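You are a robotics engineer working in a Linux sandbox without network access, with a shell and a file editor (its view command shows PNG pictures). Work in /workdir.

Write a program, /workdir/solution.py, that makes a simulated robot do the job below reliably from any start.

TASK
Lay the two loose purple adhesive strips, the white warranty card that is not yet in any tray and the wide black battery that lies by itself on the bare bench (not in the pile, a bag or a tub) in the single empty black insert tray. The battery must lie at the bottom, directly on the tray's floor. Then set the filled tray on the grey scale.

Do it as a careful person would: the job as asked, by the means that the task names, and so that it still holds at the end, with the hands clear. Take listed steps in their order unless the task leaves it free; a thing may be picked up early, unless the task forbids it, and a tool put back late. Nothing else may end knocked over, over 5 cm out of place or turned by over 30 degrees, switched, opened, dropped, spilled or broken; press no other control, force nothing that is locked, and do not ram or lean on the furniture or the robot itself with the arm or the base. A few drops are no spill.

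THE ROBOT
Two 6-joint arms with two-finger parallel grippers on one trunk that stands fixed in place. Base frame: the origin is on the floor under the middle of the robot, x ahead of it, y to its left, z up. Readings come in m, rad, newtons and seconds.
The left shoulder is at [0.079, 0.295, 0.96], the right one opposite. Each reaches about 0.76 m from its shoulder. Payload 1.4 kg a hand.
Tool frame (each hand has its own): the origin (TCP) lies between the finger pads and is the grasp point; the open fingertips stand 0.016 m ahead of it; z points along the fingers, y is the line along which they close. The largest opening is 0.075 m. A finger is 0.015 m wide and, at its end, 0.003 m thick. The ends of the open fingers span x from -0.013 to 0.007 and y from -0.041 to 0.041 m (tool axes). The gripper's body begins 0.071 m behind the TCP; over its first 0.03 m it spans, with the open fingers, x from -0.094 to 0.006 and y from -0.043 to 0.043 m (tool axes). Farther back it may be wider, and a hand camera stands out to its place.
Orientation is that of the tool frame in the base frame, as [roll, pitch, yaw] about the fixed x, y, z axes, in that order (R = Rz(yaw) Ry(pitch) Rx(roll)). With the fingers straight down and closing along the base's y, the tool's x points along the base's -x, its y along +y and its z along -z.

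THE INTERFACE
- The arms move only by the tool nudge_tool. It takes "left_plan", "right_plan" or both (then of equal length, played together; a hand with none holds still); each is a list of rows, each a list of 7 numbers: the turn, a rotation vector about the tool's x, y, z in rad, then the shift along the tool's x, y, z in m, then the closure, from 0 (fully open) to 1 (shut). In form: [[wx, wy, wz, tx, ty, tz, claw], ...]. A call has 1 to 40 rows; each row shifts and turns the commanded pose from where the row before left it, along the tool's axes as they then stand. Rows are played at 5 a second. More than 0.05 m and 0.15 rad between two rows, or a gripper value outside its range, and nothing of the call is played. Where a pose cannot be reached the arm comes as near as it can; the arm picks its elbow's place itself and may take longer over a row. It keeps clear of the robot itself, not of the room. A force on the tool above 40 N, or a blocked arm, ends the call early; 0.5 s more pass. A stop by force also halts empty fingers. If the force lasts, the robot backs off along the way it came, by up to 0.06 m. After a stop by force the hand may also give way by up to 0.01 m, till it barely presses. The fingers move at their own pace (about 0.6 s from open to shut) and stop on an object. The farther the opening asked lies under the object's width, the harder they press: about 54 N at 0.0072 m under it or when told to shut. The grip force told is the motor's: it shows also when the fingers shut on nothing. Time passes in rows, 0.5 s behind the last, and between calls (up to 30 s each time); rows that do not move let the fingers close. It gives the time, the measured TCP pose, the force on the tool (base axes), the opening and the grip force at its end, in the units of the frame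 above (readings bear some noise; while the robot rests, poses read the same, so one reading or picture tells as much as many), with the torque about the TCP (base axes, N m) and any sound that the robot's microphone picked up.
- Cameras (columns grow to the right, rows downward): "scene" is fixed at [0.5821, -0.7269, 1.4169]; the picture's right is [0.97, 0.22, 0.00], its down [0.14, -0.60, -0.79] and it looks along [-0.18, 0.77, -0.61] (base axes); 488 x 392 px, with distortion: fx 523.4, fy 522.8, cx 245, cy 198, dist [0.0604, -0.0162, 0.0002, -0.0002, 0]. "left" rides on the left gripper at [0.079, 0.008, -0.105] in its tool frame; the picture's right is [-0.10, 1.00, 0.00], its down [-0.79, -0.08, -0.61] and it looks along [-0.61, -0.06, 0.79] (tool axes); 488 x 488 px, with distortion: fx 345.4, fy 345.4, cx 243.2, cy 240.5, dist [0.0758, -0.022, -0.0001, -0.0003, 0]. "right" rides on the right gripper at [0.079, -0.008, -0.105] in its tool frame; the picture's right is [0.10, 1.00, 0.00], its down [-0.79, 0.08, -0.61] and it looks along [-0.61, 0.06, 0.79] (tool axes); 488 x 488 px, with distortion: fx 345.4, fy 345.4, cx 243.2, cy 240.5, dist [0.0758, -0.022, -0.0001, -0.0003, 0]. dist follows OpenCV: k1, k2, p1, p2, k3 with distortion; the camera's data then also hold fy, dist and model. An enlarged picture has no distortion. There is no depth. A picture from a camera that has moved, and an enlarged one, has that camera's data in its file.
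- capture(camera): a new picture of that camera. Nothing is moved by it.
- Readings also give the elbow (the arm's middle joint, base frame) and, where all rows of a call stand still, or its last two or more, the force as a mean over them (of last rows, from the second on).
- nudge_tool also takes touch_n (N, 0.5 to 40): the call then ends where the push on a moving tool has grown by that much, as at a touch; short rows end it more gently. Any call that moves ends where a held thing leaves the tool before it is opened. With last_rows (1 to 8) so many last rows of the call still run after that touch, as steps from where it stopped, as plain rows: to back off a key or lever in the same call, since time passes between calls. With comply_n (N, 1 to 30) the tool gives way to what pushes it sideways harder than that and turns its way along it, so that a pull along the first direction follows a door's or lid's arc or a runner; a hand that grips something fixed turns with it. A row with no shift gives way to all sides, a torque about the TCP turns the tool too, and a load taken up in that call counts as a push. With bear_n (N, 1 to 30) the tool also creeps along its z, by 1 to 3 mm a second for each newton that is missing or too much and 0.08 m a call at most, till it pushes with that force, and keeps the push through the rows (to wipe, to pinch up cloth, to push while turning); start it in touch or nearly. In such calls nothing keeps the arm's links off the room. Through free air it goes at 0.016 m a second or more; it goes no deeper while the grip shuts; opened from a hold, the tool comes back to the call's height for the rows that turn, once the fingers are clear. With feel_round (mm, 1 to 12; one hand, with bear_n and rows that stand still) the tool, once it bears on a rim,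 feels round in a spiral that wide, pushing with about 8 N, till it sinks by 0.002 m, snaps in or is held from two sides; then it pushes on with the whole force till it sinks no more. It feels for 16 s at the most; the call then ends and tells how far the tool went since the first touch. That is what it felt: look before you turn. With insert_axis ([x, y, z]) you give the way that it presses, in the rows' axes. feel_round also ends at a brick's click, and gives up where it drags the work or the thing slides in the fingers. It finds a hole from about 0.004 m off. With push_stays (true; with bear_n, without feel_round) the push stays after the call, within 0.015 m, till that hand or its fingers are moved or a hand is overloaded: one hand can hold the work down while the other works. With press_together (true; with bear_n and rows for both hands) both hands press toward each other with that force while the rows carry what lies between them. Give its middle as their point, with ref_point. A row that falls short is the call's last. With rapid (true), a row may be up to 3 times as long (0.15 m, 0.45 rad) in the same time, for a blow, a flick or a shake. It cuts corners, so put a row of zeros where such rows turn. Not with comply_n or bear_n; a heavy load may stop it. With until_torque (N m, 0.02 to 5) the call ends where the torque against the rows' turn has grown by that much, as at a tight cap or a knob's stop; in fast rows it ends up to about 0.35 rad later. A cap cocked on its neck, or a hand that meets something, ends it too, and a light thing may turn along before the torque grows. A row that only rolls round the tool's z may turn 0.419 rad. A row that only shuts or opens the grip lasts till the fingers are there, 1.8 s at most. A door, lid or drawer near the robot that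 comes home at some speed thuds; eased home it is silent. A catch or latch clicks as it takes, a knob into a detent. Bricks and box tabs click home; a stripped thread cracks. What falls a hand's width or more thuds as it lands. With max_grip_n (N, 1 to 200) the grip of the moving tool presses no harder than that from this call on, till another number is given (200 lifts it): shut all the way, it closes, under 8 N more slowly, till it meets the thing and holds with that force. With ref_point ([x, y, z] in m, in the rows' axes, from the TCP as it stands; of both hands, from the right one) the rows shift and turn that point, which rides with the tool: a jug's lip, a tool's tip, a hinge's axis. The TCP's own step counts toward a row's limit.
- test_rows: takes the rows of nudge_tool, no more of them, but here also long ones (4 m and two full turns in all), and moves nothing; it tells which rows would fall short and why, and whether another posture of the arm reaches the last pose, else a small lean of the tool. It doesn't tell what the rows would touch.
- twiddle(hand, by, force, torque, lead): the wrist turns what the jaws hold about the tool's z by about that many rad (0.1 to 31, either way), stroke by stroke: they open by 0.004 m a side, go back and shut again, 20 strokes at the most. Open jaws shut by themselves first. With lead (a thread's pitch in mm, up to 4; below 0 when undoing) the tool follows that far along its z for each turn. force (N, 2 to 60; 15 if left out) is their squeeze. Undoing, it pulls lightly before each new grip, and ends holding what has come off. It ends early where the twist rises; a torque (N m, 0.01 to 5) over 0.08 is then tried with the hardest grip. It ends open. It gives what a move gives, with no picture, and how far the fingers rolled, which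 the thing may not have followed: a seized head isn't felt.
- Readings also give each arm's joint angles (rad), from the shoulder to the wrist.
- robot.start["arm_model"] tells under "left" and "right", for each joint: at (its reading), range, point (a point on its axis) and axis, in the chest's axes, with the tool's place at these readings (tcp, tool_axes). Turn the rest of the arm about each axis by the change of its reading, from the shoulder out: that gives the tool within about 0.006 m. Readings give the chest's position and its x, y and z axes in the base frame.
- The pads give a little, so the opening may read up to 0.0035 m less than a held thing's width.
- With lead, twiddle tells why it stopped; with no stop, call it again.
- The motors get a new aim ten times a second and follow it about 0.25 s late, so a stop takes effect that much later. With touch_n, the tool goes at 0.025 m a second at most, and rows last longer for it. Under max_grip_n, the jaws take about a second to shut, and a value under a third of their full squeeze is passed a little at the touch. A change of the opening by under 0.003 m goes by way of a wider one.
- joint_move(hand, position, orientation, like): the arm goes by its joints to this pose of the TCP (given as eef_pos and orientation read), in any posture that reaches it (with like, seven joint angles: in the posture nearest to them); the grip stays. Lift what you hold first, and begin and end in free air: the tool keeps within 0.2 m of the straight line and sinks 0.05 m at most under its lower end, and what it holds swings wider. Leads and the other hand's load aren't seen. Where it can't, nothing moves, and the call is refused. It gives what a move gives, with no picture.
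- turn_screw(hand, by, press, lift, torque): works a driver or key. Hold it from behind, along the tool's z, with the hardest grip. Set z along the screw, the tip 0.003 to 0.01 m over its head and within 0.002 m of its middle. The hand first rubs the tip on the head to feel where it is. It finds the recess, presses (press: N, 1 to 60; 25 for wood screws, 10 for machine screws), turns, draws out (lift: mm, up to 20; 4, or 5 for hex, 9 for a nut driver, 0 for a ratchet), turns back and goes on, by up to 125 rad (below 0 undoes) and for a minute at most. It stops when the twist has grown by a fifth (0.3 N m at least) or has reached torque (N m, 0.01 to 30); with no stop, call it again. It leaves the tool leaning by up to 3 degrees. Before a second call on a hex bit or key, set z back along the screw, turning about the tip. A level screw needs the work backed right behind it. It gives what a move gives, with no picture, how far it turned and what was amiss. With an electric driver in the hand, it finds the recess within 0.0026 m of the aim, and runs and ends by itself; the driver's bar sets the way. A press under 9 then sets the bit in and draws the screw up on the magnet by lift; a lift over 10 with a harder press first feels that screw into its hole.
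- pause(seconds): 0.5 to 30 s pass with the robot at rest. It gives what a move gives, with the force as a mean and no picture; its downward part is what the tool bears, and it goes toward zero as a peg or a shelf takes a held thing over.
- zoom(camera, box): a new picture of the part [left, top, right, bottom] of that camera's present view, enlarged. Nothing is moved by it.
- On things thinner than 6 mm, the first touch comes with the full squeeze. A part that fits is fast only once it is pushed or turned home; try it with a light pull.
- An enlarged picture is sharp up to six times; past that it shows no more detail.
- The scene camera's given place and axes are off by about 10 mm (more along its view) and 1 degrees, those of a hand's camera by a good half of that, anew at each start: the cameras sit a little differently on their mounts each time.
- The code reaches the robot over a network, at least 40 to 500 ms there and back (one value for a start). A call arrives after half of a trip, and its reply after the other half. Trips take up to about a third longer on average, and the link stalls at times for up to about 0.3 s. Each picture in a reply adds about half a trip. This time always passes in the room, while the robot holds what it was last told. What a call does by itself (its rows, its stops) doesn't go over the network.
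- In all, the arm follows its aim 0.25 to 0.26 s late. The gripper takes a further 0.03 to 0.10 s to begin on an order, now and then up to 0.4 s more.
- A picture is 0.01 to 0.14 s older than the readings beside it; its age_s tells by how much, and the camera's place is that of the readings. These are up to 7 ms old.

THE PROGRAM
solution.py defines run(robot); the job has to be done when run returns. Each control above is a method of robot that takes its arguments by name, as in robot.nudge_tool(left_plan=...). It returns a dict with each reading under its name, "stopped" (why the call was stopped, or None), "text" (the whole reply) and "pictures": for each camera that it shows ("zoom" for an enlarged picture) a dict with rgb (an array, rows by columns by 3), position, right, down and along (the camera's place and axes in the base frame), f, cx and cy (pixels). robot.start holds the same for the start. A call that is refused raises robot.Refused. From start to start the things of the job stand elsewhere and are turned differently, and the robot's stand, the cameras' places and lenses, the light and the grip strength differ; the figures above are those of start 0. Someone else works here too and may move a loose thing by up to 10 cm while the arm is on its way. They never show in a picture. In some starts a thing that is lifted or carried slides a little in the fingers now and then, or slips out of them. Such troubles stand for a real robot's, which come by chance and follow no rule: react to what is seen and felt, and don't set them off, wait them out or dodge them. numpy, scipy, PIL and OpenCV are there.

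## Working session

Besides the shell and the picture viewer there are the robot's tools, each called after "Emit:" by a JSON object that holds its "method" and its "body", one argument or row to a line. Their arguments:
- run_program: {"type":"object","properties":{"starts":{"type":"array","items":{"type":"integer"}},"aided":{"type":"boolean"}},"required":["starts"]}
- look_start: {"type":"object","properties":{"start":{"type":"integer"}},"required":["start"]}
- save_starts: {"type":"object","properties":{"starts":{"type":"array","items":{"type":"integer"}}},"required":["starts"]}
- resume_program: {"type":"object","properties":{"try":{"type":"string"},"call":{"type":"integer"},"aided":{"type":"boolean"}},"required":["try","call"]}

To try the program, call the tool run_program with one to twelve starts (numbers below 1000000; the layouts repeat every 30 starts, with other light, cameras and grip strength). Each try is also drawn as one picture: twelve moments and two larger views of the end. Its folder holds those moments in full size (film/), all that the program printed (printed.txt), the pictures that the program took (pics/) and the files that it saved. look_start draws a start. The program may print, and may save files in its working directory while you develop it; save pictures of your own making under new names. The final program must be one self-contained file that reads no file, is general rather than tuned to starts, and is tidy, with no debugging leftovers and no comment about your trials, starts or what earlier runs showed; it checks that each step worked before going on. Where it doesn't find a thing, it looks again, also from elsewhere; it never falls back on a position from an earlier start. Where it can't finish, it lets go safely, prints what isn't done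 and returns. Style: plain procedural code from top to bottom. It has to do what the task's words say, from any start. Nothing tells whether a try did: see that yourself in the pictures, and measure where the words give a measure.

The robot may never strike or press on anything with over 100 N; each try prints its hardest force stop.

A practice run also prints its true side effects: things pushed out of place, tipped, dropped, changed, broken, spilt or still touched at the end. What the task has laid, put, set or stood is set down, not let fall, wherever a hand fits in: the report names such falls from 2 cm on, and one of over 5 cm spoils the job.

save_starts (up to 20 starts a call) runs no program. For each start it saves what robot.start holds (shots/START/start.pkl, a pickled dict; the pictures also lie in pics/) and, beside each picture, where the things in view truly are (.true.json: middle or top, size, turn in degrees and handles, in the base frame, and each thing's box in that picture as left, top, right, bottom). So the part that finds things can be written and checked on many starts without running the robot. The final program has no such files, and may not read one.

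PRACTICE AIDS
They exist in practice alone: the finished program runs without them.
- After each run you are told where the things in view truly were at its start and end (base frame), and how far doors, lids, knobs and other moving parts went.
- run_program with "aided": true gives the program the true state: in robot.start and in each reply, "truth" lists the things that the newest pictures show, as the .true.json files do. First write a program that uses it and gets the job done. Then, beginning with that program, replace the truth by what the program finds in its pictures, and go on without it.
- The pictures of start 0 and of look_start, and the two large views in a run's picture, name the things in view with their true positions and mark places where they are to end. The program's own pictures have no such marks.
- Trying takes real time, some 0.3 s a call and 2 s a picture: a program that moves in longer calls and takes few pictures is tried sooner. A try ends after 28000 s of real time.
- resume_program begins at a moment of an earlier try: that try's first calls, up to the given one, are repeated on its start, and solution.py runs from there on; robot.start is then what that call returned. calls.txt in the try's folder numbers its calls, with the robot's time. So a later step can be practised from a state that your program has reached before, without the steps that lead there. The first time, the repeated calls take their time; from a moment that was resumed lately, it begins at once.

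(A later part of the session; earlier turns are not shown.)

Emit:
{"method": "run_program", "body": {
  "starts": [85,86,87,88,89,90,91,92,93,94,95,96],
  "aided": false
}}

```text
start 85: the program ran to its end; ended at 509 s after 268 calls; force stops 0; side effects: none; picture: runs/070_start85/film.png
truly, at the start (base frame, m): wide battery middle [0.516, -0.092, 0.762], turned -45.0 degrees; insert top [0.395, 0.044, 0.762], turned -45.0 degrees; adhesive strip middle [0.569, 0.074, 0.76], its own corners [[0.538, 0.068, 0.76], [0.557, 0.045, 0.76], [0.6, 0.08, 0.76], [0.582, 0.104, 0.76]], 100% lying open; adhesive strip middle [0.605, 0.046, 0.76], its own corners [[0.575, 0.035, 0.76], [0.598, 0.015, 0.76], [0.634, 0.057, 0.76], [0.612, 0.077, 0.76]], 100% lying open; warranty card middle [0.523, 0.127, 0.76], its own corners [[0.476, 0.12, 0.76], [0.525, 0.079, 0.76], [0.571, 0.134, 0.76], [0.522, 0.175, 0.76]], 100% lying open; insert tray middle [0.396, 0.042, 0.767], turned -45.0 degrees; check scale middle [0.645, -0.279, 0.769], turned 136.0 degrees; check scale tare button middle [0.65, -0.198, 0.779], slid to -0.0 (shut 0.0, open 0.002); phone battery middle [0.68, -0.008, 0.765], turned 45.0 degrees; short battery middle [0.606, 0.38, 0.78], turned -64.0 degrees
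truly, at the end (base frame, m): wide battery middle [0.639, -0.301, 0.782], turned -13.0 degrees; insert top [0.638, -0.296, 0.78], turned -13.0 degrees; adhesive strip middle [0.625, -0.294, 0.785], its own corners [[0.605, -0.318, 0.785], [0.634, -0.325, 0.785], [0.646, -0.27, 0.785], [0.617, -0.263, 0.785]], 100% lying open; adhesive strip middle [0.663, -0.301, 0.785], its own corners [[0.641, -0.325, 0.785], [0.67, -0.332, 0.785], [0.684, -0.278, 0.785], [0.656, -0.27, 0.785]], 100% lying open; warranty card middle [0.64, -0.298, 0.784], its own corners [[0.615, -0.257, 0.784], [0.596, -0.318, 0.784], [0.665, -0.339, 0.784], [0.684, -0.278, 0.784]], 100% lying open; insert tray middle [0.64, -0.296, 0.785], turned -13.0 degrees; check scale middle [0.645, -0.279, 0.769], turned 136.0 degrees
truly, parts that move: check scale tare button slides from 0 (shut) to 2 (open) mm: -0 at the start, -0 to -0 on the way, -0 at the end
The filled tray stands on the scale.

start 86: the program ran to its end; ended at 369 s after 228 calls; force stops 0; side effects: none; picture: runs/070_start86/film.png
truly, at the start (base frame, m): wide battery middle [0.481, -0.057, 0.762], turned -45.0 degrees; insert top [0.359, 0.079, 0.762], turned -45.0 degrees; adhesive strip middle [0.534, 0.11, 0.76], its own corners [[0.503, 0.104, 0.76], [0.522, 0.08, 0.76], [0.565, 0.116, 0.76], [0.546, 0.139, 0.76]], 100% lying open; adhesive strip middle [0.569, 0.081, 0.76], its own corners [[0.54, 0.07, 0.76], [0.562, 0.05, 0.76], [0.599, 0.093, 0.76], [0.576, 0.112, 0.76]], 100% lying open; warranty card middle [0.488, 0.163, 0.76], its own corners [[0.44, 0.156, 0.76], [0.489, 0.114, 0.76], [0.536, 0.17, 0.76], [0.487, 0.211, 0.76]], 100% lying open; insert tray middle [0.361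, 0.078, 0.767], turned -45.0 degrees; check scale middle [0.642, -0.32, 0.769], turned -52.0 degrees; phone battery middle [0.566, 0.37, 0.821], turned -173.0 degrees; phone battery middle [0.568, 0.37, 0.816], turned -170.0 degrees; phone battery middle [0.567, 0.366, 0.807], turned -165.0 degrees; phone battery middle [0.569, 0.369, 0.812], turned -169.0 degrees; phone battery middle [0.571, 0.367, 0.803], turned -164.0 degrees; phone battery middle [0.571, 0.363, 0.794], turned -156.0 degrees; phone battery middle [0.571, 0.367, 0.798], turned -163.0 degrees; phone battery middle [0.571, 0.361, 0.789], turned -157.0 degrees; phone battery middle [0.571, 0.359, 0.785], turned -157.0 degrees
truly, at the end (base frame, m): wide battery middle [0.641, -0.301, 0.782], turned -19.0 degrees; insert top [0.639, -0.307, 0.78], turned -19.0 degrees; adhesive strip middle [0.652, -0.314, 0.785], its own corners [[0.629, -0.336, 0.785], [0.657, -0.345, 0.785], [0.675, -0.292, 0.785], [0.647, -0.283, 0.785]], 100% lying open; adhesive strip middle [0.624, -0.303, 0.785], its own corners [[0.6, -0.325, 0.785], [0.629, -0.335, 0.785], [0.647, -0.282, 0.785], [0.619, -0.272, 0.785]], 100% lying open; warranty card middle [0.634, -0.309, 0.784], its own corners [[0.611, -0.266, 0.784], [0.589, -0.326, 0.784], [0.656, -0.351, 0.784], [0.679, -0.291, 0.784]], 100% lying open; insert tray middle [0.641, -0.308, 0.785], turned -19.0 degrees; check scale middle [0.642, -0.32, 0.769], turned -52.0 degrees; check scale tare button middle [0.625, -0.399, 0.779], slid to -0.0 (shut 0.0, open 0.002); black blister tray middle [0.712, 0.451, 0.953], turned -74.0 degrees; black blister tray middle [0.714, 0.452, 0.98], turned -74.0 degrees; black blister tray middle [0.716, 0.453, 0.962], turned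 -74.0 degrees; black blister tray middle [0.715, 0.452, 0.944], turned -74.0 degrees; black blister tray middle [0.717, 0.451, 0.998], turned -73.0 degrees; black blister tray middle [0.718, 0.453, 0.971], turned -74.0 degrees
truly, parts that move: check scale tare button slides from 0 (shut) to 2 (open) mm: -0 at the start, -0 to -0 on the way, -0 at the end
The filled tray stands on the scale.

start 87: the program ran to its end; ended at 409 s after 190 calls; force stops 0; side effects: none; picture: runs/070_start87/film.png
truly, at the start (base frame, m): wide battery middle [0.552, -0.057, 0.762], turned -45.0 degrees; insert top [0.43, 0.079, 0.762], turned -45.0 degrees; adhesive strip middle [0.605, 0.11, 0.76], its own corners [[0.573, 0.104, 0.76], [0.592, 0.08, 0.76], [0.636, 0.116, 0.76], [0.617, 0.139, 0.76]], 100% lying open; adhesive strip middle [0.64, 0.081, 0.76], its own corners [[0.61, 0.07, 0.76], [0.633, 0.05, 0.76], [0.67, 0.093, 0.76], [0.647, 0.112, 0.76]], 100% lying open; warranty card middle [0.559, 0.163, 0.76], its own corners [[0.511, 0.156, 0.76], [0.56, 0.114, 0.76], [0.606, 0.17, 0.76], [0.557, 0.211, 0.76]], 100% lying open; insert tray middle [0.431, 0.078, 0.767], turned -45.0 degrees; check scale middle [0.719, -0.276, 0.769], turned -150.0 degrees; check scale tare button middle [0.643, -0.249, 0.779], slid to -0.0 (shut 0.0, open 0.002); phone battery middle [0.637, 0.37, 0.821], turned -173.0 degrees
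truly, at the end (base frame, m): wide battery middle [0.431, 0.076, 0.764], turned -42.0 degrees; insert top [0.43, 0.08, 0.762], turned -45.0 degrees; adhesive strip middle [0.605, 0.11, 0.76], its own corners [[0.573, 0.104, 0.76], [0.592, 0.08, 0.76], [0.636, 0.116, 0.76], [0.617, 0.139, 0.76]], 100% lying open; adhesive strip middle [0.64, 0.081, 0.76], its own corners [[0.61, 0.07, 0.76], [0.633, 0.05, 0.76], [0.67, 0.093, 0.76], [0.647, 0.112, 0.76]], 100% lying open; warranty card middle [0.424, 0.08, 0.769], its own corners [[0.387, 0.11, 0.769], [0.39, 0.046, 0.775], [0.461, 0.049, 0.768], [0.458, 0.113, 0.765]], 100% lying open; insert tray middle [0.432, 0.079, 0.767], turned -45.0 degrees; check scale middle [0.719, -0.276, 0.769], turned -150.0 degrees; front filled anti-static bag middle [0.308, 0.634, 0.764]; adhesive strip middle [0.476, 0.682, 0.803], its own corners [[0.446, 0.67, 0.803], [0.469, 0.651, 0.803], [0.506, 0.693, 0.803], [0.483, 0.713, 0.803]], 100% lying open; insert tray middle [0.519, 0.651, 0.807], turned -49.0 degrees; phone battery middle [0.637, 0.37, 0.821], turned -173.0 degrees; insert tray middle [0.519, 0.649, 0.794], turned -50.0 degrees; phone battery middle [0.643, 0.403, 0.825], turned -89.0 degrees; phone battery middle [0.639, 0.37, 0.816], turned -170.0 degrees; warranty card middle [0.521, 0.66, 0.803], its own corners [[0.521, 0.708, 0.803], [0.473, 0.665, 0.803], [0.521, 0.612, 0.803], [0.569, 0.655, 0.803]], 100% lying open; insert tray middle [0.517, 0.647, 0.78], turned -49.0 degrees
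truly, parts that move: check scale tare button slides from 0 (shut) to 2 (open) mm: -0 at the start, -0 to -0 on the way, -0 at the end
Stopped: the card stays on the tray's rim. Not done: card in the tray, strips in the tray, tray on the scale.

start 88: the program ran to its end; ended at 389 s after 253 calls; force stops 0; side effects: none; picture: runs/070_start88/film.png
truly, at the start (base frame, m): wide battery middle [0.481, -0.057, 0.762], turned -45.0 degrees; insert top [0.359, 0.079, 0.762], turned -45.0 degrees; adhesive strip middle [0.534, 0.11, 0.76], its own corners [[0.503, 0.104, 0.76], [0.522, 0.08, 0.76], [0.565, 0.116, 0.76], [0.546, 0.139, 0.76]], 100% lying open; adhesive strip middle [0.569, 0.081, 0.76], its own corners [[0.54, 0.07, 0.76], [0.562, 0.05, 0.76], [0.599, 0.093, 0.76], [0.576, 0.112, 0.76]], 100% lying open; warranty card middle [0.488, 0.163, 0.76], its own corners [[0.44, 0.156, 0.76], [0.489, 0.114, 0.76], [0.536, 0.17, 0.76], [0.487, 0.211, 0.76]], 100% lying open; insert tray middle [0.361, 0.078, 0.767], turned -45.0 degrees; check scale middle [0.6, -0.223, 0.769], turned -17.0 degrees; phone battery middle [0.566, 0.37, 0.821], turned -173.0 degrees; phone battery middle [0.568, 0.37, 0.816], turned -170.0 degrees; phone battery middle [0.567, 0.366, 0.807], turned -165.0 degrees; phone battery middle [0.569, 0.369, 0.812], turned -169.0 degrees; phone battery middle [0.571, 0.367, 0.803], turned -164.0 degrees; phone battery middle [0.571, 0.363, 0.794], turned -156.0 degrees; phone battery middle [0.571, 0.367, 0.798], turned -163.0 degrees; phone battery middle [0.571, 0.361, 0.789], turned -157.0 degrees; phone battery middle [0.571, 0.359, 0.785], turned -157.0 degrees
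truly, at the end (base frame, m): wide battery middle [0.592, -0.228, 0.782], turned 15.0 degrees; insert top [0.59, -0.227, 0.78], turned 16.0 degrees; adhesive strip middle [0.576, -0.237, 0.785], its own corners [[0.572, -0.269, 0.785], [0.6, -0.258, 0.785], [0.579, -0.206, 0.785], [0.551, -0.216, 0.785]], 100% lying open; adhesive strip middle [0.608, -0.229, 0.785], its own corners [[0.601, -0.26, 0.785], [0.63, -0.252, 0.784], [0.615, -0.198, 0.785], [0.586, -0.206, 0.785]], 100% lying open; warranty card middle [0.582, -0.233, 0.785], its own corners [[0.535, -0.223, 0.785], [0.567, -0.279, 0.784], [0.63, -0.243, 0.784], [0.597, -0.188, 0.788]], 100% lying open; insert tray middle [0.592, -0.227, 0.785], turned 16.0 degrees; check scale middle [0.6, -0.223, 0.769], turned -17.0 degrees; phone battery middle [0.566, 0.37, 0.821], turned -173.0 degrees; phone battery middle [0.568, 0.37, 0.816], turned -170.0 degrees; phone battery middle [0.569, 0.369, 0.812], turned -169.0 degrees; phone battery middle [0.567, 0.366, 0.807], turned -165.0 degrees; phone battery middle [0.571, 0.367, 0.803], turned -164.0 degrees; phone battery middle [0.571, 0.367, 0.798], turned -163.0 degrees; phone battery middle [0.571, 0.363, 0.794], turned -156.0 degrees; phone battery middle [0.571, 0.361, 0.789], turned -157.0 degrees; phone battery middle [0.571, 0.359, 0.785], turned -157.0 degrees
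truly, parts that move: check scale tare button slides from 0 (shut) to 2 (open) mm: -0 at the start, -0 to -0 on the way, -0 at the end
The filled tray stands on the scale.

start 89: the program ran to its end; ended at 382 s after 256 calls; force stops 0; side effects: none; picture: runs/070_start89/film.png
truly, at the start (base frame, m): wide battery middle [0.516, -0.021, 0.762], turned -45.0 degrees; insert top [0.395, 0.115, 0.762], turned -45.0 degrees; adhesive strip middle [0.569, 0.145, 0.76], its own corners [[0.538, 0.139, 0.76], [0.557, 0.116, 0.76], [0.6, 0.151, 0.76], [0.582, 0.174, 0.76]], 100% lying open; adhesive strip middle [0.605, 0.117, 0.76], its own corners [[0.575, 0.105, 0.76], [0.598, 0.086, 0.76], [0.634, 0.128, 0.76], [0.612, 0.148, 0.76]], 100% lying open; warranty card middle [0.523, 0.198, 0.76], its own corners [[0.476, 0.191, 0.76], [0.525, 0.15, 0.76], [0.571, 0.205, 0.76], [0.522, 0.246, 0.76]], 100% lying open; insert tray middle [0.396, 0.113, 0.767], turned -45.0 degrees; check scale middle [0.668, -0.234, 0.769], turned -145.0 degrees; check scale tare button middle [0.59, -0.212, 0.779], slid to -0.0 (shut 0.0, open 0.002); phone battery middle [0.601, 0.405, 0.821], turned -173.0 degrees; phone battery middle [0.604, 0.406, 0.816], turned -170.0 degrees; phone battery middle [0.603, 0.401, 0.807], turned -165.0 degrees; phone battery middle [0.604, 0.405, 0.812], turned -169.0 degrees; phone battery middle [0.606, 0.403, 0.803], turned -164.0 degrees; phone battery middle [0.606, 0.398, 0.794], turned -156.0 degrees; phone battery middle [0.68, 0.062, 0.765], turned 45.0 degrees; phone battery middle [0.607, 0.402, 0.798], turned -163.0 degrees
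truly, at the end (base frame, m): wide battery middle [0.692, -0.202, 0.782], turned -67.0 degrees; insert top [0.695, -0.198, 0.78], turned -67.0 degrees; adhesive strip middle [0.7, -0.217, 0.785], its own corners [[0.668, -0.213, 0.785], [0.679, -0.241, 0.785], [0.731, -0.22, 0.785], [0.72, -0.193, 0.785]], 100% lying open; adhesive strip middle [0.684, -0.18, 0.785], its own corners [[0.657, -0.162, 0.785], [0.654, -0.192, 0.785], [0.71, -0.198, 0.785], [0.713, -0.168, 0.785]], 100% lying open; warranty card middle [0.694, -0.202, 0.784], its own corners [[0.71, -0.156, 0.784], [0.65, -0.181, 0.784], [0.678, -0.247, 0.784], [0.737, -0.223, 0.785]], 100% lying open; insert tray middle [0.695, -0.2, 0.785], turned -67.0 degrees; check scale middle [0.668, -0.234, 0.769], turned -145.0 degrees; front filled anti-static bag middle [0.272, 0.67, 0.764]; phone battery middle [0.601, 0.405, 0.821], turned -173.0 degrees; phone battery middle [0.604, 0.406, 0.816], turned -170.0 degrees; short battery middle [0.603, 0.456, 0.821], turned -81.0 degrees; phone battery middle [0.608, 0.438, 0.825], turned -89.0 degrees; phone battery middle [0.604, 0.405, 0.812], turned -169.0 degrees; phone battery middle [0.603, 0.401, 0.807], turned -165.0 degrees; phone battery middle [0.606, 0.403, 0.803], turned -164.0 degrees; phone battery middle [0.607, 0.402, 0.798], turned -163.0 degrees
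truly, parts that move: check scale tare button slides from 0 (shut) to 2 (open) mm: -0 at the start, -0 to -0 on the way, -0 at the end
The filled tray stands on the scale.

start 90: the program ran to its end; ended at 414 s after 241 calls; force stops 0; side effects: none; picture: runs/070_start90/film.png
truly, at the start (base frame, m): wide battery middle [0.481, -0.057, 0.762], turned -45.0 degrees; insert top [0.359, 0.079, 0.762], turned -45.0 degrees; adhesive strip middle [0.534, 0.11, 0.76], its own corners [[0.503, 0.104, 0.76], [0.522, 0.08, 0.76], [0.565, 0.116, 0.76], [0.546, 0.139, 0.76]], 100% lying open; adhesive strip middle [0.569, 0.081, 0.76], its own corners [[0.54, 0.07, 0.76], [0.562, 0.05, 0.76], [0.599, 0.093, 0.76], [0.576, 0.112, 0.76]], 100% lying open; warranty card middle [0.488, 0.163, 0.76], its own corners [[0.44, 0.156, 0.76], [0.489, 0.114, 0.76], [0.536, 0.17, 0.76], [0.487, 0.211, 0.76]], 100% lying open; insert tray middle [0.361, 0.078, 0.767], turned -45.0 degrees; check scale middle [0.574, -0.218, 0.769], turned -52.0 degrees; phone battery middle [0.566, 0.37, 0.821], turned -173.0 degrees; phone battery middle [0.568, 0.37, 0.816], turned -170.0 degrees; phone battery middle [0.567, 0.366, 0.807], turned -165.0 degrees; phone battery middle [0.569, 0.369, 0.812], turned -169.0 degrees; phone battery middle [0.571, 0.367, 0.803], turned -164.0 degrees; phone battery middle [0.571, 0.363, 0.794], turned -156.0 degrees; phone battery middle [0.571, 0.367, 0.798], turned -163.0 degrees; phone battery middle [0.571, 0.361, 0.789], turned -157.0 degrees; phone battery middle [0.571, 0.359, 0.785], turned -157.0 degrees
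truly, at the end (base frame, m): wide battery middle [0.569, -0.219, 0.782], turned -22.0 degrees; insert top [0.571, -0.219, 0.78], turned -22.0 degrees; adhesive strip middle [0.584, -0.223, 0.785], its own corners [[0.559, -0.242, 0.785], [0.586, -0.255, 0.785], [0.61, -0.205, 0.785], [0.583, -0.192, 0.785]], 100% lying open; adhesive strip middle [0.561, -0.212, 0.785], its own corners [[0.535, -0.23, 0.785], [0.562, -0.243, 0.785], [0.587, -0.193, 0.785], [0.56, -0.18, 0.785]], 100% lying open; warranty card middle [0.565, -0.217, 0.785], its own corners [[0.541, -0.175, 0.784], [0.521, -0.236, 0.784], [0.59, -0.258, 0.785], [0.609, -0.197, 0.784]], 100% lying open; insert tray middle [0.573, -0.22, 0.785], turned -22.0 degrees; check scale middle [0.574, -0.218, 0.769], turned -52.0 degrees; front filled anti-static bag middle [0.237, 0.634, 0.764]; phone battery middle [0.566, 0.37, 0.821], turned -173.0 degrees; phone battery middle [0.573, 0.403, 0.825], turned -89.0 degrees; phone battery middle [0.568, 0.37, 0.816], turned -170.0 degrees; phone battery middle [0.569, 0.369, 0.812], turned -169.0 degrees; phone battery middle [0.567, 0.366, 0.807], turned -165.0 degrees; phone battery middle [0.571, 0.367, 0.803], turned -164.0 degrees; phone battery middle [0.571, 0.367, 0.798], turned -163.0 degrees; phone battery middle [0.571, 0.363, 0.794], turned -156.0 degrees
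truly, parts that move: check scale tare button slides from 0 (shut) to 2 (open) mm: -0 at the start, -0 to -0 on the way, -0 at the end
The filled tray stands on the scale.

start 91: the program ran to its end; ended at 362 s after 233 calls; force stops 0; side effects: none; picture: runs/070_start91/film.png
truly, at the start (base frame, m): wide battery middle [0.481, -0.056, 0.762], turned -45.0 degrees; insert top [0.359, 0.079, 0.762], turned -45.0 degrees; adhesive strip middle [0.534, 0.11, 0.76], its own corners [[0.503, 0.104, 0.76], [0.522, 0.081, 0.76], [0.565, 0.116, 0.76], [0.546, 0.139, 0.76]], 100% lying open; adhesive strip middle [0.569, 0.082, 0.76], its own corners [[0.54, 0.07, 0.76], [0.562, 0.051, 0.76], [0.599, 0.093, 0.76], [0.576, 0.113, 0.76]], 100% lying open; warranty card middle [0.488, 0.163, 0.76], its own corners [[0.44, 0.156, 0.76], [0.489, 0.115, 0.76], [0.535, 0.17, 0.76], [0.486, 0.211, 0.76]], 100% lying open; insert tray middle [0.361, 0.078, 0.767], turned -45.0 degrees; check scale middle [0.552, -0.223, 0.769], turned 38.0 degrees; phone battery middle [0.566, 0.37, 0.821], turned -173.0 degrees; phone battery middle [0.568, 0.37, 0.816], turned -170.0 degrees; phone battery middle [0.567, 0.366, 0.807], turned -165.0 degrees; phone battery middle [0.569, 0.369, 0.812], turned -169.0 degrees; phone battery middle [0.571, 0.367, 0.803], turned -164.0 degrees; phone battery middle [0.571, 0.363, 0.794], turned -156.0 degrees; phone battery middle [0.571, 0.367, 0.798], turned -163.0 degrees; phone battery middle [0.571, 0.361, 0.789], turned -157.0 degrees; phone battery middle [0.571, 0.359, 0.785], turned -157.0 degrees
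truly, at the end (base frame, m): wide battery middle [0.546, -0.217, 0.782], turned -90.0 degrees; insert top [0.546, -0.214, 0.78], turned -92.0 degrees; adhesive strip middle [0.546, -0.243, 0.785], its own corners [[0.518, -0.227, 0.785], [0.518, -0.257, 0.785], [0.574, -0.258, 0.785], [0.574, -0.228, 0.785]], 100% lying open; adhesive strip middle [0.548, -0.209, 0.785], its own corners [[0.52, -0.193, 0.785], [0.519, -0.223, 0.785], [0.575, -0.225, 0.785], [0.576, -0.195, 0.785]], 100% lying open; warranty card middle [0.545, -0.224, 0.784], its own corners [[0.579, -0.19, 0.784], [0.515, -0.186, 0.784], [0.51, -0.258, 0.784], [0.574, -0.262, 0.784]], 100% lying open; insert tray middle [0.546, -0.216, 0.785], turned -92.0 degrees; check scale middle [0.552, -0.223, 0.769], turned 38.0 degrees; front filled anti-static bag middle [0.237, 0.634, 0.764]; short battery middle [0.567, 0.421, 0.821], turned -81.0 degrees; phone battery middle [0.566, 0.37, 0.821], turned -173.0 degrees; phone battery middle [0.573, 0.403, 0.825], turned -89.0 degrees; phone battery middle [0.568, 0.37, 0.816], turned -170.0 degrees; phone battery middle [0.569, 0.369, 0.812], turned -169.0 degrees; phone battery middle [0.567, 0.366, 0.807], turned -165.0 degrees; insert tray middle [0.448, 0.651, 0.807], turned -49.0 degrees; phone battery middle [0.571, 0.367, 0.803], turned -164.0 degrees
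truly, parts that move: check scale tare button slides from 0 (shut) to 2 (open) mm: -0 at the start, -0 to -0 on the way, -0 at the end
The filled tray stands on the scale.

start 92: the program ran to its end; ended at 438 s after 277 calls; force stops 0; side effects: none; picture: runs/070_start92/film.png
truly, at the start (base frame, m): wide battery middle [0.445, -0.021, 0.762], turned -45.0 degrees; insert top [0.324, 0.115, 0.762], turned -45.0 degrees; adhesive strip middle [0.498, 0.145, 0.76], its own corners [[0.467, 0.139, 0.76], [0.486, 0.116, 0.76], [0.53, 0.151, 0.76], [0.511, 0.174, 0.76]], 100% lying open; adhesive strip middle [0.534, 0.117, 0.76], its own corners [[0.504, 0.106, 0.76], [0.527, 0.086, 0.76], [0.564, 0.128, 0.76], [0.541, 0.148, 0.76]], 100% lying open; warranty card middle [0.452, 0.198, 0.76], its own corners [[0.405, 0.191, 0.76], [0.454, 0.15, 0.76], [0.5, 0.205, 0.76], [0.451, 0.246, 0.76]], 100% lying open; insert tray middle [0.325, 0.113, 0.767], turned -45.0 degrees; check scale middle [0.583, -0.254, 0.769], turned -61.0 degrees; phone battery middle [0.531, 0.405, 0.821], turned -173.0 degrees; phone battery middle [0.533, 0.406, 0.816], turned -170.0 degrees; phone battery middle [0.532, 0.401, 0.807], turned -165.0 degrees; phone battery middle [0.533, 0.405, 0.812], turned -169.0 degrees; phone battery middle [0.536, 0.403, 0.803], turned -164.0 degrees; phone battery middle [0.535, 0.398, 0.794], turned -156.0 degrees; phone battery middle [0.536, 0.403, 0.798], turned -163.0 degrees; phone battery middle [0.536, 0.397, 0.789], turned -157.0 degrees; phone battery middle [0.536, 0.395, 0.785], turned -157.0 degrees
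truly, at the end (base frame, m): wide battery middle [0.576, -0.22, 0.782], turned -163.0 degrees; insert top [0.576, -0.221, 0.78], turned -164.0 degrees; adhesive strip middle [0.565, -0.219, 0.785], its own corners [[0.572, -0.188, 0.785], [0.543, -0.196, 0.785], [0.557, -0.25, 0.785], [0.586, -0.242, 0.785]], 100% lying open; adhesive strip middle [0.598, -0.208, 0.785], its own corners [[0.603, -0.177, 0.785], [0.575, -0.187, 0.785], [0.593, -0.239, 0.785], [0.622, -0.229, 0.785]], 100% lying open; warranty card middle [0.579, -0.212, 0.784], its own corners [[0.62, -0.237, 0.784], [0.608, -0.174, 0.784], [0.537, -0.188, 0.784], [0.55, -0.25, 0.784]], 100% lying open; insert tray middle [0.574, -0.221, 0.785], turned -164.0 degrees; check scale middle [0.583, -0.254, 0.769], turned -61.0 degrees; phone battery middle [0.531, 0.405, 0.821], turned -173.0 degrees; phone battery middle [0.533, 0.406, 0.816], turned -170.0 degrees; phone battery middle [0.537, 0.439, 0.825], turned -89.0 degrees; phone battery middle [0.533, 0.405, 0.812], turned -169.0 degrees; phone battery middle [0.532, 0.401, 0.807], turned -165.0 degrees; phone battery middle [0.536, 0.403, 0.803], turned -164.0 degrees; phone battery middle [0.536, 0.403, 0.798], turned -163.0 degrees; phone battery middle [0.535, 0.398, 0.794], turned -156.0 degrees; phone battery middle [0.536, 0.397, 0.789], turned -157.0 degrees
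truly, parts that move: check scale tare button slides from 0 (shut) to 2 (open) mm: -0 at the start, -0 to -0 on the way, -0 at the end
The filled tray stands on the scale.

start 93: the program ran to its end; ended at 394 s after 249 calls; force stops 0; side effects: none; picture: runs/070_start93/film.png
truly, at the start (base frame, m): wide battery middle [0.516, -0.092, 0.762], turned -45.0 degrees; insert top [0.395, 0.044, 0.762], turned -45.0 degrees; adhesive strip middle [0.569, 0.074, 0.76], its own corners [[0.538, 0.068, 0.76], [0.557, 0.045, 0.76], [0.6, 0.08, 0.76], [0.582, 0.104, 0.76]], 100% lying open; adhesive strip middle [0.605, 0.046, 0.76], its own corners [[0.575, 0.035, 0.76], [0.598, 0.015, 0.76], [0.634, 0.058, 0.76], [0.612, 0.077, 0.76]], 100% lying open; warranty card middle [0.523, 0.127, 0.76], its own corners [[0.476, 0.12, 0.76], [0.525, 0.079, 0.76], [0.571, 0.135, 0.76], [0.522, 0.176, 0.76]], 100% lying open; insert tray middle [0.396, 0.043, 0.767], turned -45.0 degrees; check scale middle [0.599, -0.251, 0.769], turned -43.0 degrees; phone battery middle [0.601, 0.335, 0.821], turned -173.0 degrees; phone battery middle [0.606, 0.322, 0.776], turned -151.0 degrees; short battery middle [0.603, 0.386, 0.821], turned -81.0 degrees; short battery middle [0.599, 0.384, 0.807], turned -75.0 degrees; short battery middle [0.599, 0.38, 0.794], turned -67.0 degrees; short battery middle [0.601, 0.38, 0.789], turned -67.0 degrees; short battery middle [0.604, 0.385, 0.798], turned -73.0 degrees; short battery middle [0.606, 0.381, 0.78], turned -64.0 degrees; short battery middle [0.608, 0.381, 0.776], turned -61.0 degrees
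truly, at the end (base frame, m): wide battery middle [0.595, -0.25, 0.782], turned -14.0 degrees; insert top [0.59, -0.248, 0.78], turned -15.0 degrees; adhesive strip middle [0.577, -0.247, 0.785], its own corners [[0.557, -0.271, 0.785], [0.587, -0.277, 0.785], [0.597, -0.222, 0.785], [0.568, -0.217, 0.785]], 100% lying open; adhesive strip middle [0.61, -0.255, 0.785], its own corners [[0.588, -0.278, 0.785], [0.617, -0.286, 0.785], [0.632, -0.232, 0.785], [0.603, -0.224, 0.785]], 100% lying open; warranty card middle [0.59, -0.248, 0.784], its own corners [[0.562, -0.209, 0.784], [0.549, -0.272, 0.785], [0.619, -0.287, 0.784], [0.632, -0.224, 0.784]], 100% lying open; insert tray middle [0.592, -0.248, 0.785], turned -15.0 degrees; check scale middle [0.599, -0.251, 0.769], turned -43.0 degrees; front filled anti-static bag middle [0.272, 0.599, 0.764]; phone battery middle [0.601, 0.335, 0.821], turned -173.0 degrees; check scale tare button middle [0.594, -0.332, 0.779], slid to -0.0 (shut 0.0, open 0.002)
truly, parts that move: check scale tare button slides from 0 (shut) to 2 (open) mm: -0 at the start, -0 to -0 on the way, -0 at the end
The filled tray stands on the scale.

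start 94: the program ran to its end; ended at 409 s after 238 calls; force stops 0; side effects: none; picture: runs/070_start94/film.png
truly, at the start (base frame, m): wide battery middle [0.516, -0.021, 0.762], turned -45.0 degrees; insert top [0.395, 0.115, 0.762], turned -45.0 degrees; adhesive strip middle [0.569, 0.145, 0.76], its own corners [[0.538, 0.139, 0.76], [0.557, 0.116, 0.76], [0.6, 0.151, 0.76], [0.581, 0.174, 0.76]], 100% lying open; adhesive strip middle [0.605, 0.117, 0.76], its own corners [[0.575, 0.106, 0.76], [0.597, 0.086, 0.76], [0.634, 0.128, 0.76], [0.612, 0.148, 0.76]], 100% lying open; warranty card middle [0.523, 0.198, 0.76], its own corners [[0.476, 0.191, 0.76], [0.525, 0.15, 0.76], [0.571, 0.205, 0.76], [0.522, 0.246, 0.76]], 100% lying open; insert tray middle [0.396, 0.113, 0.767], turned -45.0 degrees; check scale middle [0.593, -0.206, 0.769], turned 138.0 degrees
truly, at the end (base frame, m): wide battery middle [0.574, -0.209, 0.782], turned -12.0 degrees; insert top [0.583, -0.21, 0.78], turned -12.0 degrees; adhesive strip middle [0.598, -0.213, 0.785], its own corners [[0.576, -0.236, 0.785], [0.605, -0.244, 0.785], [0.619, -0.189, 0.785], [0.59, -0.182, 0.785]], 100% lying open; adhesive strip middle [0.568, -0.204, 0.785], its own corners [[0.547, -0.227, 0.785], [0.576, -0.235, 0.785], [0.59, -0.181, 0.785], [0.561, -0.173, 0.785]], 100% lying open; warranty card middle [0.586, -0.212, 0.784], its own corners [[0.556, -0.175, 0.784], [0.545, -0.238, 0.784], [0.617, -0.249, 0.784], [0.627, -0.186, 0.784]], 100% lying open; insert tray middle [0.585, -0.21, 0.785], turned -12.0 degrees; check scale middle [0.593, -0.206, 0.769], turned 138.0 degrees
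truly, parts that move: check scale tare button slides from 0 (shut) to 2 (open) mm: -0 at the start, -0 to -0 on the way, -0 at the end
The filled tray stands on the scale.

start 95: the program ran to its end; ended at 481 s after 303 calls; force stops 0; side effects: none; picture: runs/070_start95/film.png
truly, at the start (base frame, m): wide battery middle [0.481, -0.057, 0.762], turned -45.0 degrees; insert top [0.359, 0.079, 0.762], turned -45.0 degrees; adhesive strip middle [0.534, 0.11, 0.76], its own corners [[0.503, 0.104, 0.76], [0.522, 0.08, 0.76], [0.565, 0.116, 0.76], [0.546, 0.139, 0.76]], 100% lying open; adhesive strip middle [0.569, 0.081, 0.76], its own corners [[0.54, 0.07, 0.76], [0.562, 0.05, 0.76], [0.599, 0.093, 0.76], [0.576, 0.112, 0.76]], 100% lying open; warranty card middle [0.488, 0.163, 0.76], its own corners [[0.44, 0.156, 0.76], [0.489, 0.114, 0.76], [0.536, 0.17, 0.76], [0.487, 0.211, 0.76]], 100% lying open; insert tray middle [0.361, 0.078, 0.767], turned -45.0 degrees; check scale middle [0.616, -0.255, 0.769], turned 90.0 degrees; phone battery middle [0.566, 0.37, 0.821], turned -173.0 degrees; phone battery middle [0.567, 0.366, 0.807], turned -165.0 degrees; phone battery middle [0.568, 0.37, 0.816], turned -170.0 degrees; phone battery middle [0.569, 0.369, 0.812], turned -169.0 degrees; phone battery middle [0.571, 0.367, 0.803], turned -164.0 degrees; phone battery middle [0.571, 0.363, 0.794], turned -156.0 degrees; phone battery middle [0.571, 0.361, 0.789], turned -157.0 degrees; phone battery middle [0.571, 0.367, 0.798], turned -163.0 degrees; phone battery middle [0.571, 0.359, 0.785], turned -157.0 degrees
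truly, at the end (base frame, m): wide battery middle [0.597, -0.258, 0.782], turned -48.0 degrees; insert top [0.6, -0.259, 0.78], turned -49.0 degrees; adhesive strip middle [0.616, -0.272, 0.785], its own corners [[0.586, -0.281, 0.785], [0.607, -0.302, 0.785], [0.647, -0.263, 0.785], [0.626, -0.242, 0.785]], 100% lying open; adhesive strip middle [0.593, -0.252, 0.785], its own corners [[0.562, -0.261, 0.785], [0.583, -0.283, 0.785], [0.624, -0.244, 0.785], [0.603, -0.222, 0.785]], 100% lying open; warranty card middle [0.602, -0.264, 0.784], its own corners [[0.605, -0.216, 0.784], [0.555, -0.256, 0.784], [0.599, -0.312, 0.784], [0.649, -0.272, 0.784]], 100% lying open; insert tray middle [0.601, -0.261, 0.785], turned -49.0 degrees; check scale middle [0.616, -0.255, 0.769], turned 90.0 degrees; front filled anti-static bag middle [0.237, 0.634, 0.764]; phone battery middle [0.566, 0.37, 0.821], turned -173.0 degrees; phone battery middle [0.573, 0.403, 0.825], turned -89.0 degrees; phone battery middle [0.568, 0.37, 0.816], turned -170.0 degrees; phone battery middle [0.569, 0.369, 0.812], turned -169.0 degrees; phone battery middle [0.567, 0.366, 0.807], turned -165.0 degrees; phone battery middle [0.571, 0.367, 0.803], turned -164.0 degrees; phone battery middle [0.571, 0.367, 0.798], turned -163.0 degrees; phone battery middle [0.571, 0.363, 0.794], turned -156.0 degrees
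truly, parts that move: check scale tare button slides from 0 (shut) to 2 (open) mm: -0 at the start, -0 to -0 on the way, -0 at the end
The filled tray stands on the scale.

start 96: the program ran to its end; ended at 422 s after 253 calls; force stops 0; side effects: none; picture: runs/070_start96/film.png
truly, at the start (base frame, m): wide battery middle [0.445, -0.021, 0.762], turned -45.0 degrees; insert top [0.324, 0.115, 0.762], turned -45.0 degrees; adhesive strip middle [0.499, 0.145, 0.76], its own corners [[0.467, 0.139, 0.76], [0.486, 0.116, 0.76], [0.53, 0.151, 0.76], [0.511, 0.174, 0.76]], 100% lying open; adhesive strip middle [0.534, 0.117, 0.76], its own corners [[0.504, 0.105, 0.76], [0.527, 0.086, 0.76], [0.564, 0.128, 0.76], [0.541, 0.148, 0.76]], 100% lying open; warranty card middle [0.453, 0.198, 0.76], its own corners [[0.405, 0.191, 0.76], [0.454, 0.15, 0.76], [0.5, 0.205, 0.76], [0.451, 0.246, 0.76]], 100% lying open; insert tray middle [0.325, 0.113, 0.767], turned -45.0 degrees; check scale middle [0.542, -0.192, 0.769], turned 23.0 degrees; check scale tare button middle [0.614, -0.229, 0.779], slid to -0.0 (shut 0.0, open 0.002); returns tub middle [0.626, 0.046, 0.785], turned -45.0 degrees; phone battery middle [0.61, 0.062, 0.765], turned 45.0 degrees; phone battery middle [0.642, 0.03, 0.765], turned 46.0 degrees; phone battery middle [0.531, 0.405, 0.821], turned -173.0 degrees; phone battery middle [0.533, 0.406, 0.816], turned -170.0 degrees; phone battery middle [0.532, 0.401, 0.807], turned -165.0 degrees; phone battery middle [0.533, 0.405, 0.812], turned -169.0 degrees; phone battery middle [0.536, 0.403, 0.803], turned -164.0 degrees
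truly, at the end (base frame, m): wide battery middle [0.528, -0.182, 0.782], turned -114.0 degrees; insert top [0.53, -0.18, 0.78], turned -115.0 degrees; adhesive strip middle [0.517, -0.194, 0.785], its own corners [[0.5, -0.167, 0.785], [0.485, -0.193, 0.785], [0.534, -0.22, 0.785], [0.549, -0.195, 0.785]], 100% lying open; adhesive strip middle [0.531, -0.165, 0.785], its own corners [[0.511, -0.14, 0.785], [0.499, -0.167, 0.785], [0.551, -0.19, 0.785], [0.563, -0.162, 0.785]], 100% lying open; warranty card middle [0.53, -0.182, 0.784], its own corners [[0.574, -0.162, 0.785], [0.515, -0.137, 0.784], [0.487, -0.203, 0.784], [0.545, -0.228, 0.785]], 100% lying open; insert tray middle [0.529, -0.182, 0.785], turned -115.0 degrees; check scale middle [0.542, -0.192, 0.769], turned 23.0 degrees; phone battery middle [0.531, 0.405, 0.821], turned -173.0 degrees; phone battery middle [0.537, 0.438, 0.825], turned -89.0 degrees; phone battery middle [0.533, 0.406, 0.816], turned -170.0 degrees; short battery middle [0.532, 0.456, 0.821], turned -81.0 degrees; phone battery middle [0.533, 0.405, 0.812], turned -169.0 degrees; phone battery middle [0.532, 0.401, 0.807], turned -165.0 degrees; phone battery middle [0.536, 0.403, 0.803], turned -164.0 degrees; phone battery middle [0.536, 0.402, 0.798], turned -163.0 degrees; phone battery middle [0.535, 0.398, 0.794], turned -156.0 degrees
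truly, parts that move: check scale tare button slides from 0 (shut) to 2 (open) mm: -0 at the start, -0 to -0 on the way, -0 at the end
The filled tray stands on the scale.
```

```bash
cd /workdir; ls runs/070_start87 runs/070_start87/film; ls runs/070_start87/pics | wc -l; ls runs/070_start87/pics | grep png | tr '\n' ' '; cut -c1-150 runs/070_start87/calls.txt | sed -n '60,190p'
```

```text
runs/070_start87:
calls.txt
film
film.png
pics
printed.txt
solution.py

runs/070_start87/film:
00_0s.png
01_29s.png
02_47s.png
03_74s.png
04_94s.png
05_122s.png
06_146s.png
07_193s.png
08_233s.png
09_290s.png
10_341s.png
11_409s.png
62
000_left.png 000_right.png 000_scene.png 005_left.png 007_left.png 010_left.png 012_left.png 018_left.png 025_left.png 041_left.png 045_left.png 064_left.png 068_left.png 072_left.png 077_left.png 099_left.png 105_left.png 109_left.png 112_left.png 126_left.png 130_left.png 141_left.png 146_left.png 159_left.png 163_left.png 180_left.png 185_left.png 197_left.png 201_left.png 212_left.png 217_left.png 60 125.4 s nudge_tool
61 127.1 s nudge_tool
62 128.7 s nudge_tool
63 130.3 s nudge_tool
64 131.9 s nudge_tool
65 133.9 s nudge_tool
66 135.9 s nudge_tool
67 137.9 s nudge_tool
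68 139.9 s nudge_tool
69 141.9 s nudge_tool
70 143.9 s nudge_tool
71 146.0 s nudge_tool
72 148.0 s nudge_tool
73 150.0 s nudge_tool
74 152.0 s nudge_tool
75 154.1 s nudge_tool
76 156.1 s nudge_tool
77 156.8 s capture
78 168.4 s nudge_tool
79 171.0 s nudge_tool
80 173.8 s nudge_tool
81 176.6 s nudge_tool
82 177.1 s capture
83 183.1 s nudge_tool
84 184.7 s nudge_tool
85 185.2 s capture
86 188.3 s nudge_tool
87 189.9 s nudge_tool
88 190.4 s capture
89 193.0 s nudge_tool
90 194.6 s nudge_tool
91 196.4 s nudge_tool
92 198.1 s nudge_tool
93 200.0 s nudge_tool
94 201.6 s nudge_tool
95 204.5 s nudge_tool
96 206.8 s nudge_tool
97 208.6 s nudge_tool
98 210.3 s nudge_tool
99 213.2 s nudge_tool
100 213.7 s capture
101 218.8 s nudge_tool
102 221.7 s nudge_tool
103 222.3 s capture
104 225.6 s nudge_tool
105 227.5 s nudge_tool
106 233.1 s nudge_tool
107 234.9 s nudge_tool
108 236.9 s nudge_tool
109 239.2 s nudge_tool
110 241.0 s nudge_tool
111 242.9 s nudge_tool
112 245.1 s nudge_tool
113 245.6 s capture
114 250.6 s nudge_tool
115 253.4 s nudge_tool
116 255.0 s nudge_tool
117 255.5 s capture
118 258.4 s nudge_tool
119 260.1 s nudge_tool
120 262.2 s nudge_tool
121 264.2 s nudge_tool
122 266.0 s nudge_tool
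123 268.0 s nudge_tool
124 270.4 s nudge_tool
125 272.2 s nudge_tool
126 274.3 s nudge_tool
127 276.6 s nudge_tool
128 277.1 s capture
129 281.5 s nudge_tool
130 284.4 s nudge_tool
131 286.0 s nudge_tool
132 286.5 s capture
133 289.6 s nudge_tool
134 291.2 s nudge_tool
135 293.0 s nudge_tool
136 295.1 s nudge_tool
137 297.1 s nudge_tool
138 299.2 s nudge_tool
139 301.4 s nudge_tool
140 303.3 s nudge_tool
141 305.2 s nudge_tool
142 307.2 s nudge_tool
143 309.7 s nudge_tool
144 311.5 s nudge_tool
145 313.9 s nudge_tool
146 316.2 s nudge_tool
147 316.8 s capture
148 320.9 s nudge_tool
149 323.7 s nudge_tool
150 325.3 s nudge_tool
151 325.8 s capture
152 328.7 s nudge_tool
153 330.7 s nudge_tool
154 332.7 s nudge_tool
155 334.7 s nudge_tool
156 336.5 s nudge_tool
157 338.5 s nudge_tool
158 340.9 s nudge_tool
159 342.7 s nudge_tool
160 345.1 s nudge_tool
161 347.5 s nudge_tool
162 348.0 s capture
163 352.4 s nudge_tool
164 355.2 s nudge_tool
165 356.9 s nudge_tool
166 357.5 s capture
167 360.6 s nudge_tool
168 362.6 s nudge_tool
169 365.4 s nudge_tool
170 367.3 s nudge_tool
171 369.3 s nudge_tool
172 371.8 s nudge_tool
173 373.6 s nudge_tool
174 375.5 s nudge_tool
175 377.7 s nudge_tool
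176 378.2 s capture
177 382.9 s nudge_tool
178 385.7 s nudge_tool
179 387.3 s nudge_tool
180 387.8 s capture
181 390.7 s nudge_tool
182 392.8 s nudge_tool
183 394.6 s nudge_tool
184 396.2 s nudge_tool
185 397.9 s nudge_tool
186 399.6 s nudge_tool
187 401.7 s nudge_tool
188 403.5 s nudge_tool
189 405.4 s nudge_tool
190 408.6 s nudge_tool
```

View /workdir/runs/070_start87/film.png

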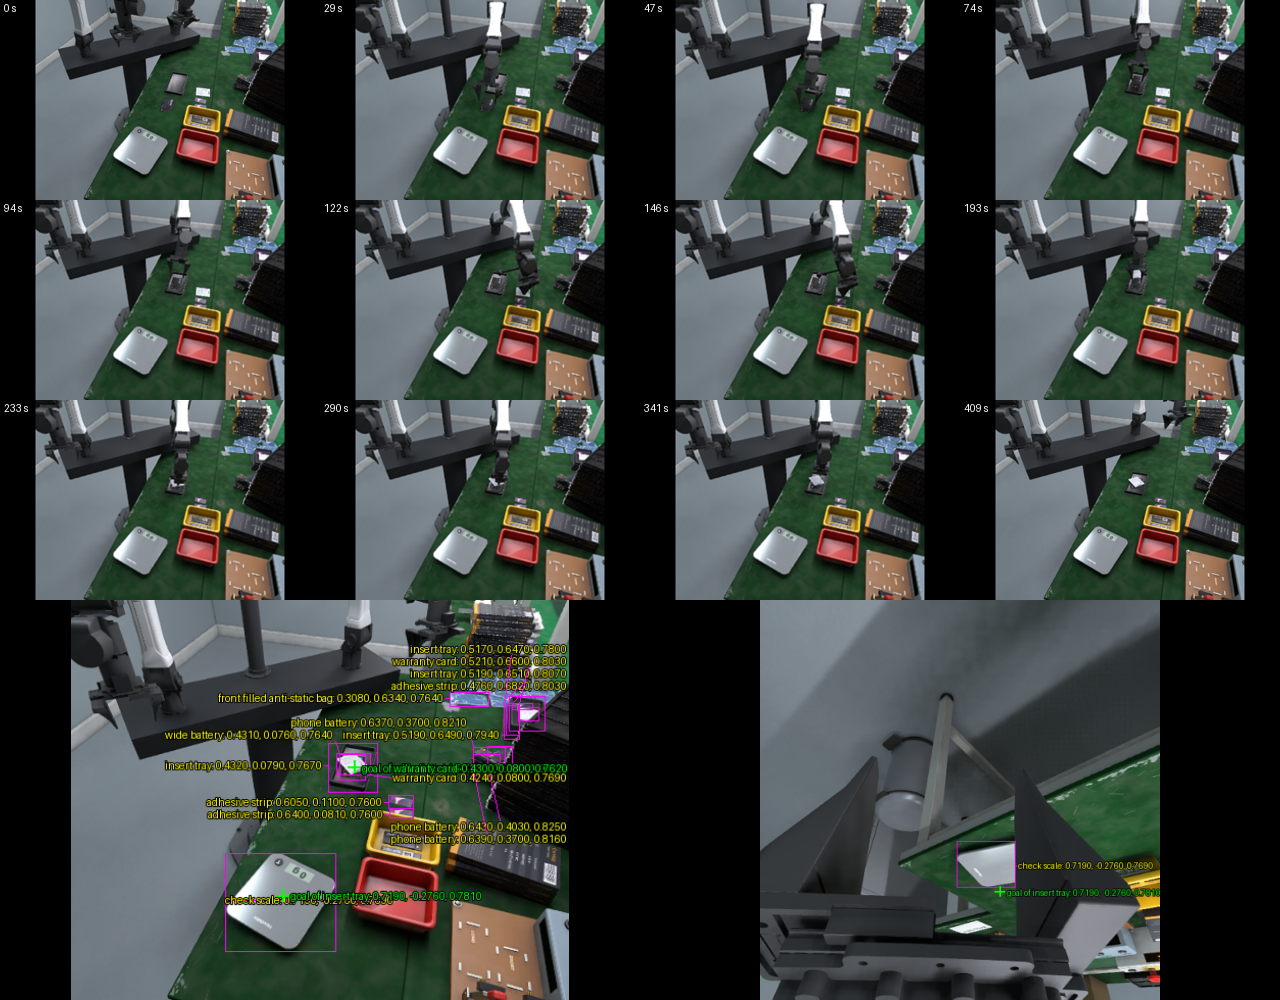

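```bash
cd /workdir; python - <<'E'
import cv2,numpy as np
ns=[64,68,72,77,99,105,109,112,126,130,141,146,159,163,180,185,197,201,212,217]
ims=[]
for n in ns:
    im=cv2.imread(f'runs/070_start87/pics/{n:03d}_left.png'); im=cv2.resize(im,(330,330),interpolation=cv2.INTER_AREA)
    cv2.putText(im,str(n),(4,18),0,0.6,(0,255,255),2); ims.append(im)
cv2.imwrite('view/m.png',np.vstack([np.hstack(ims[i:i+5]) for i in range(0,20,5)]))
E
sed -n '1,60p' runs/070_start87/calls.txt | grep -n capture
```

```text
4:4 7.5 s capture
6:6 10.5 s capture
8:8 13.4 s capture
10:10 17.5 s capture
14:14 29.2 s capture
20:20 39.0 s capture
32:32 65.0 s capture
35:35 69.9 s capture
50:50 99.3 s capture
52:52 106.4 s capture
55:55 116.2 s capture
59:59 122.8 s capture
```

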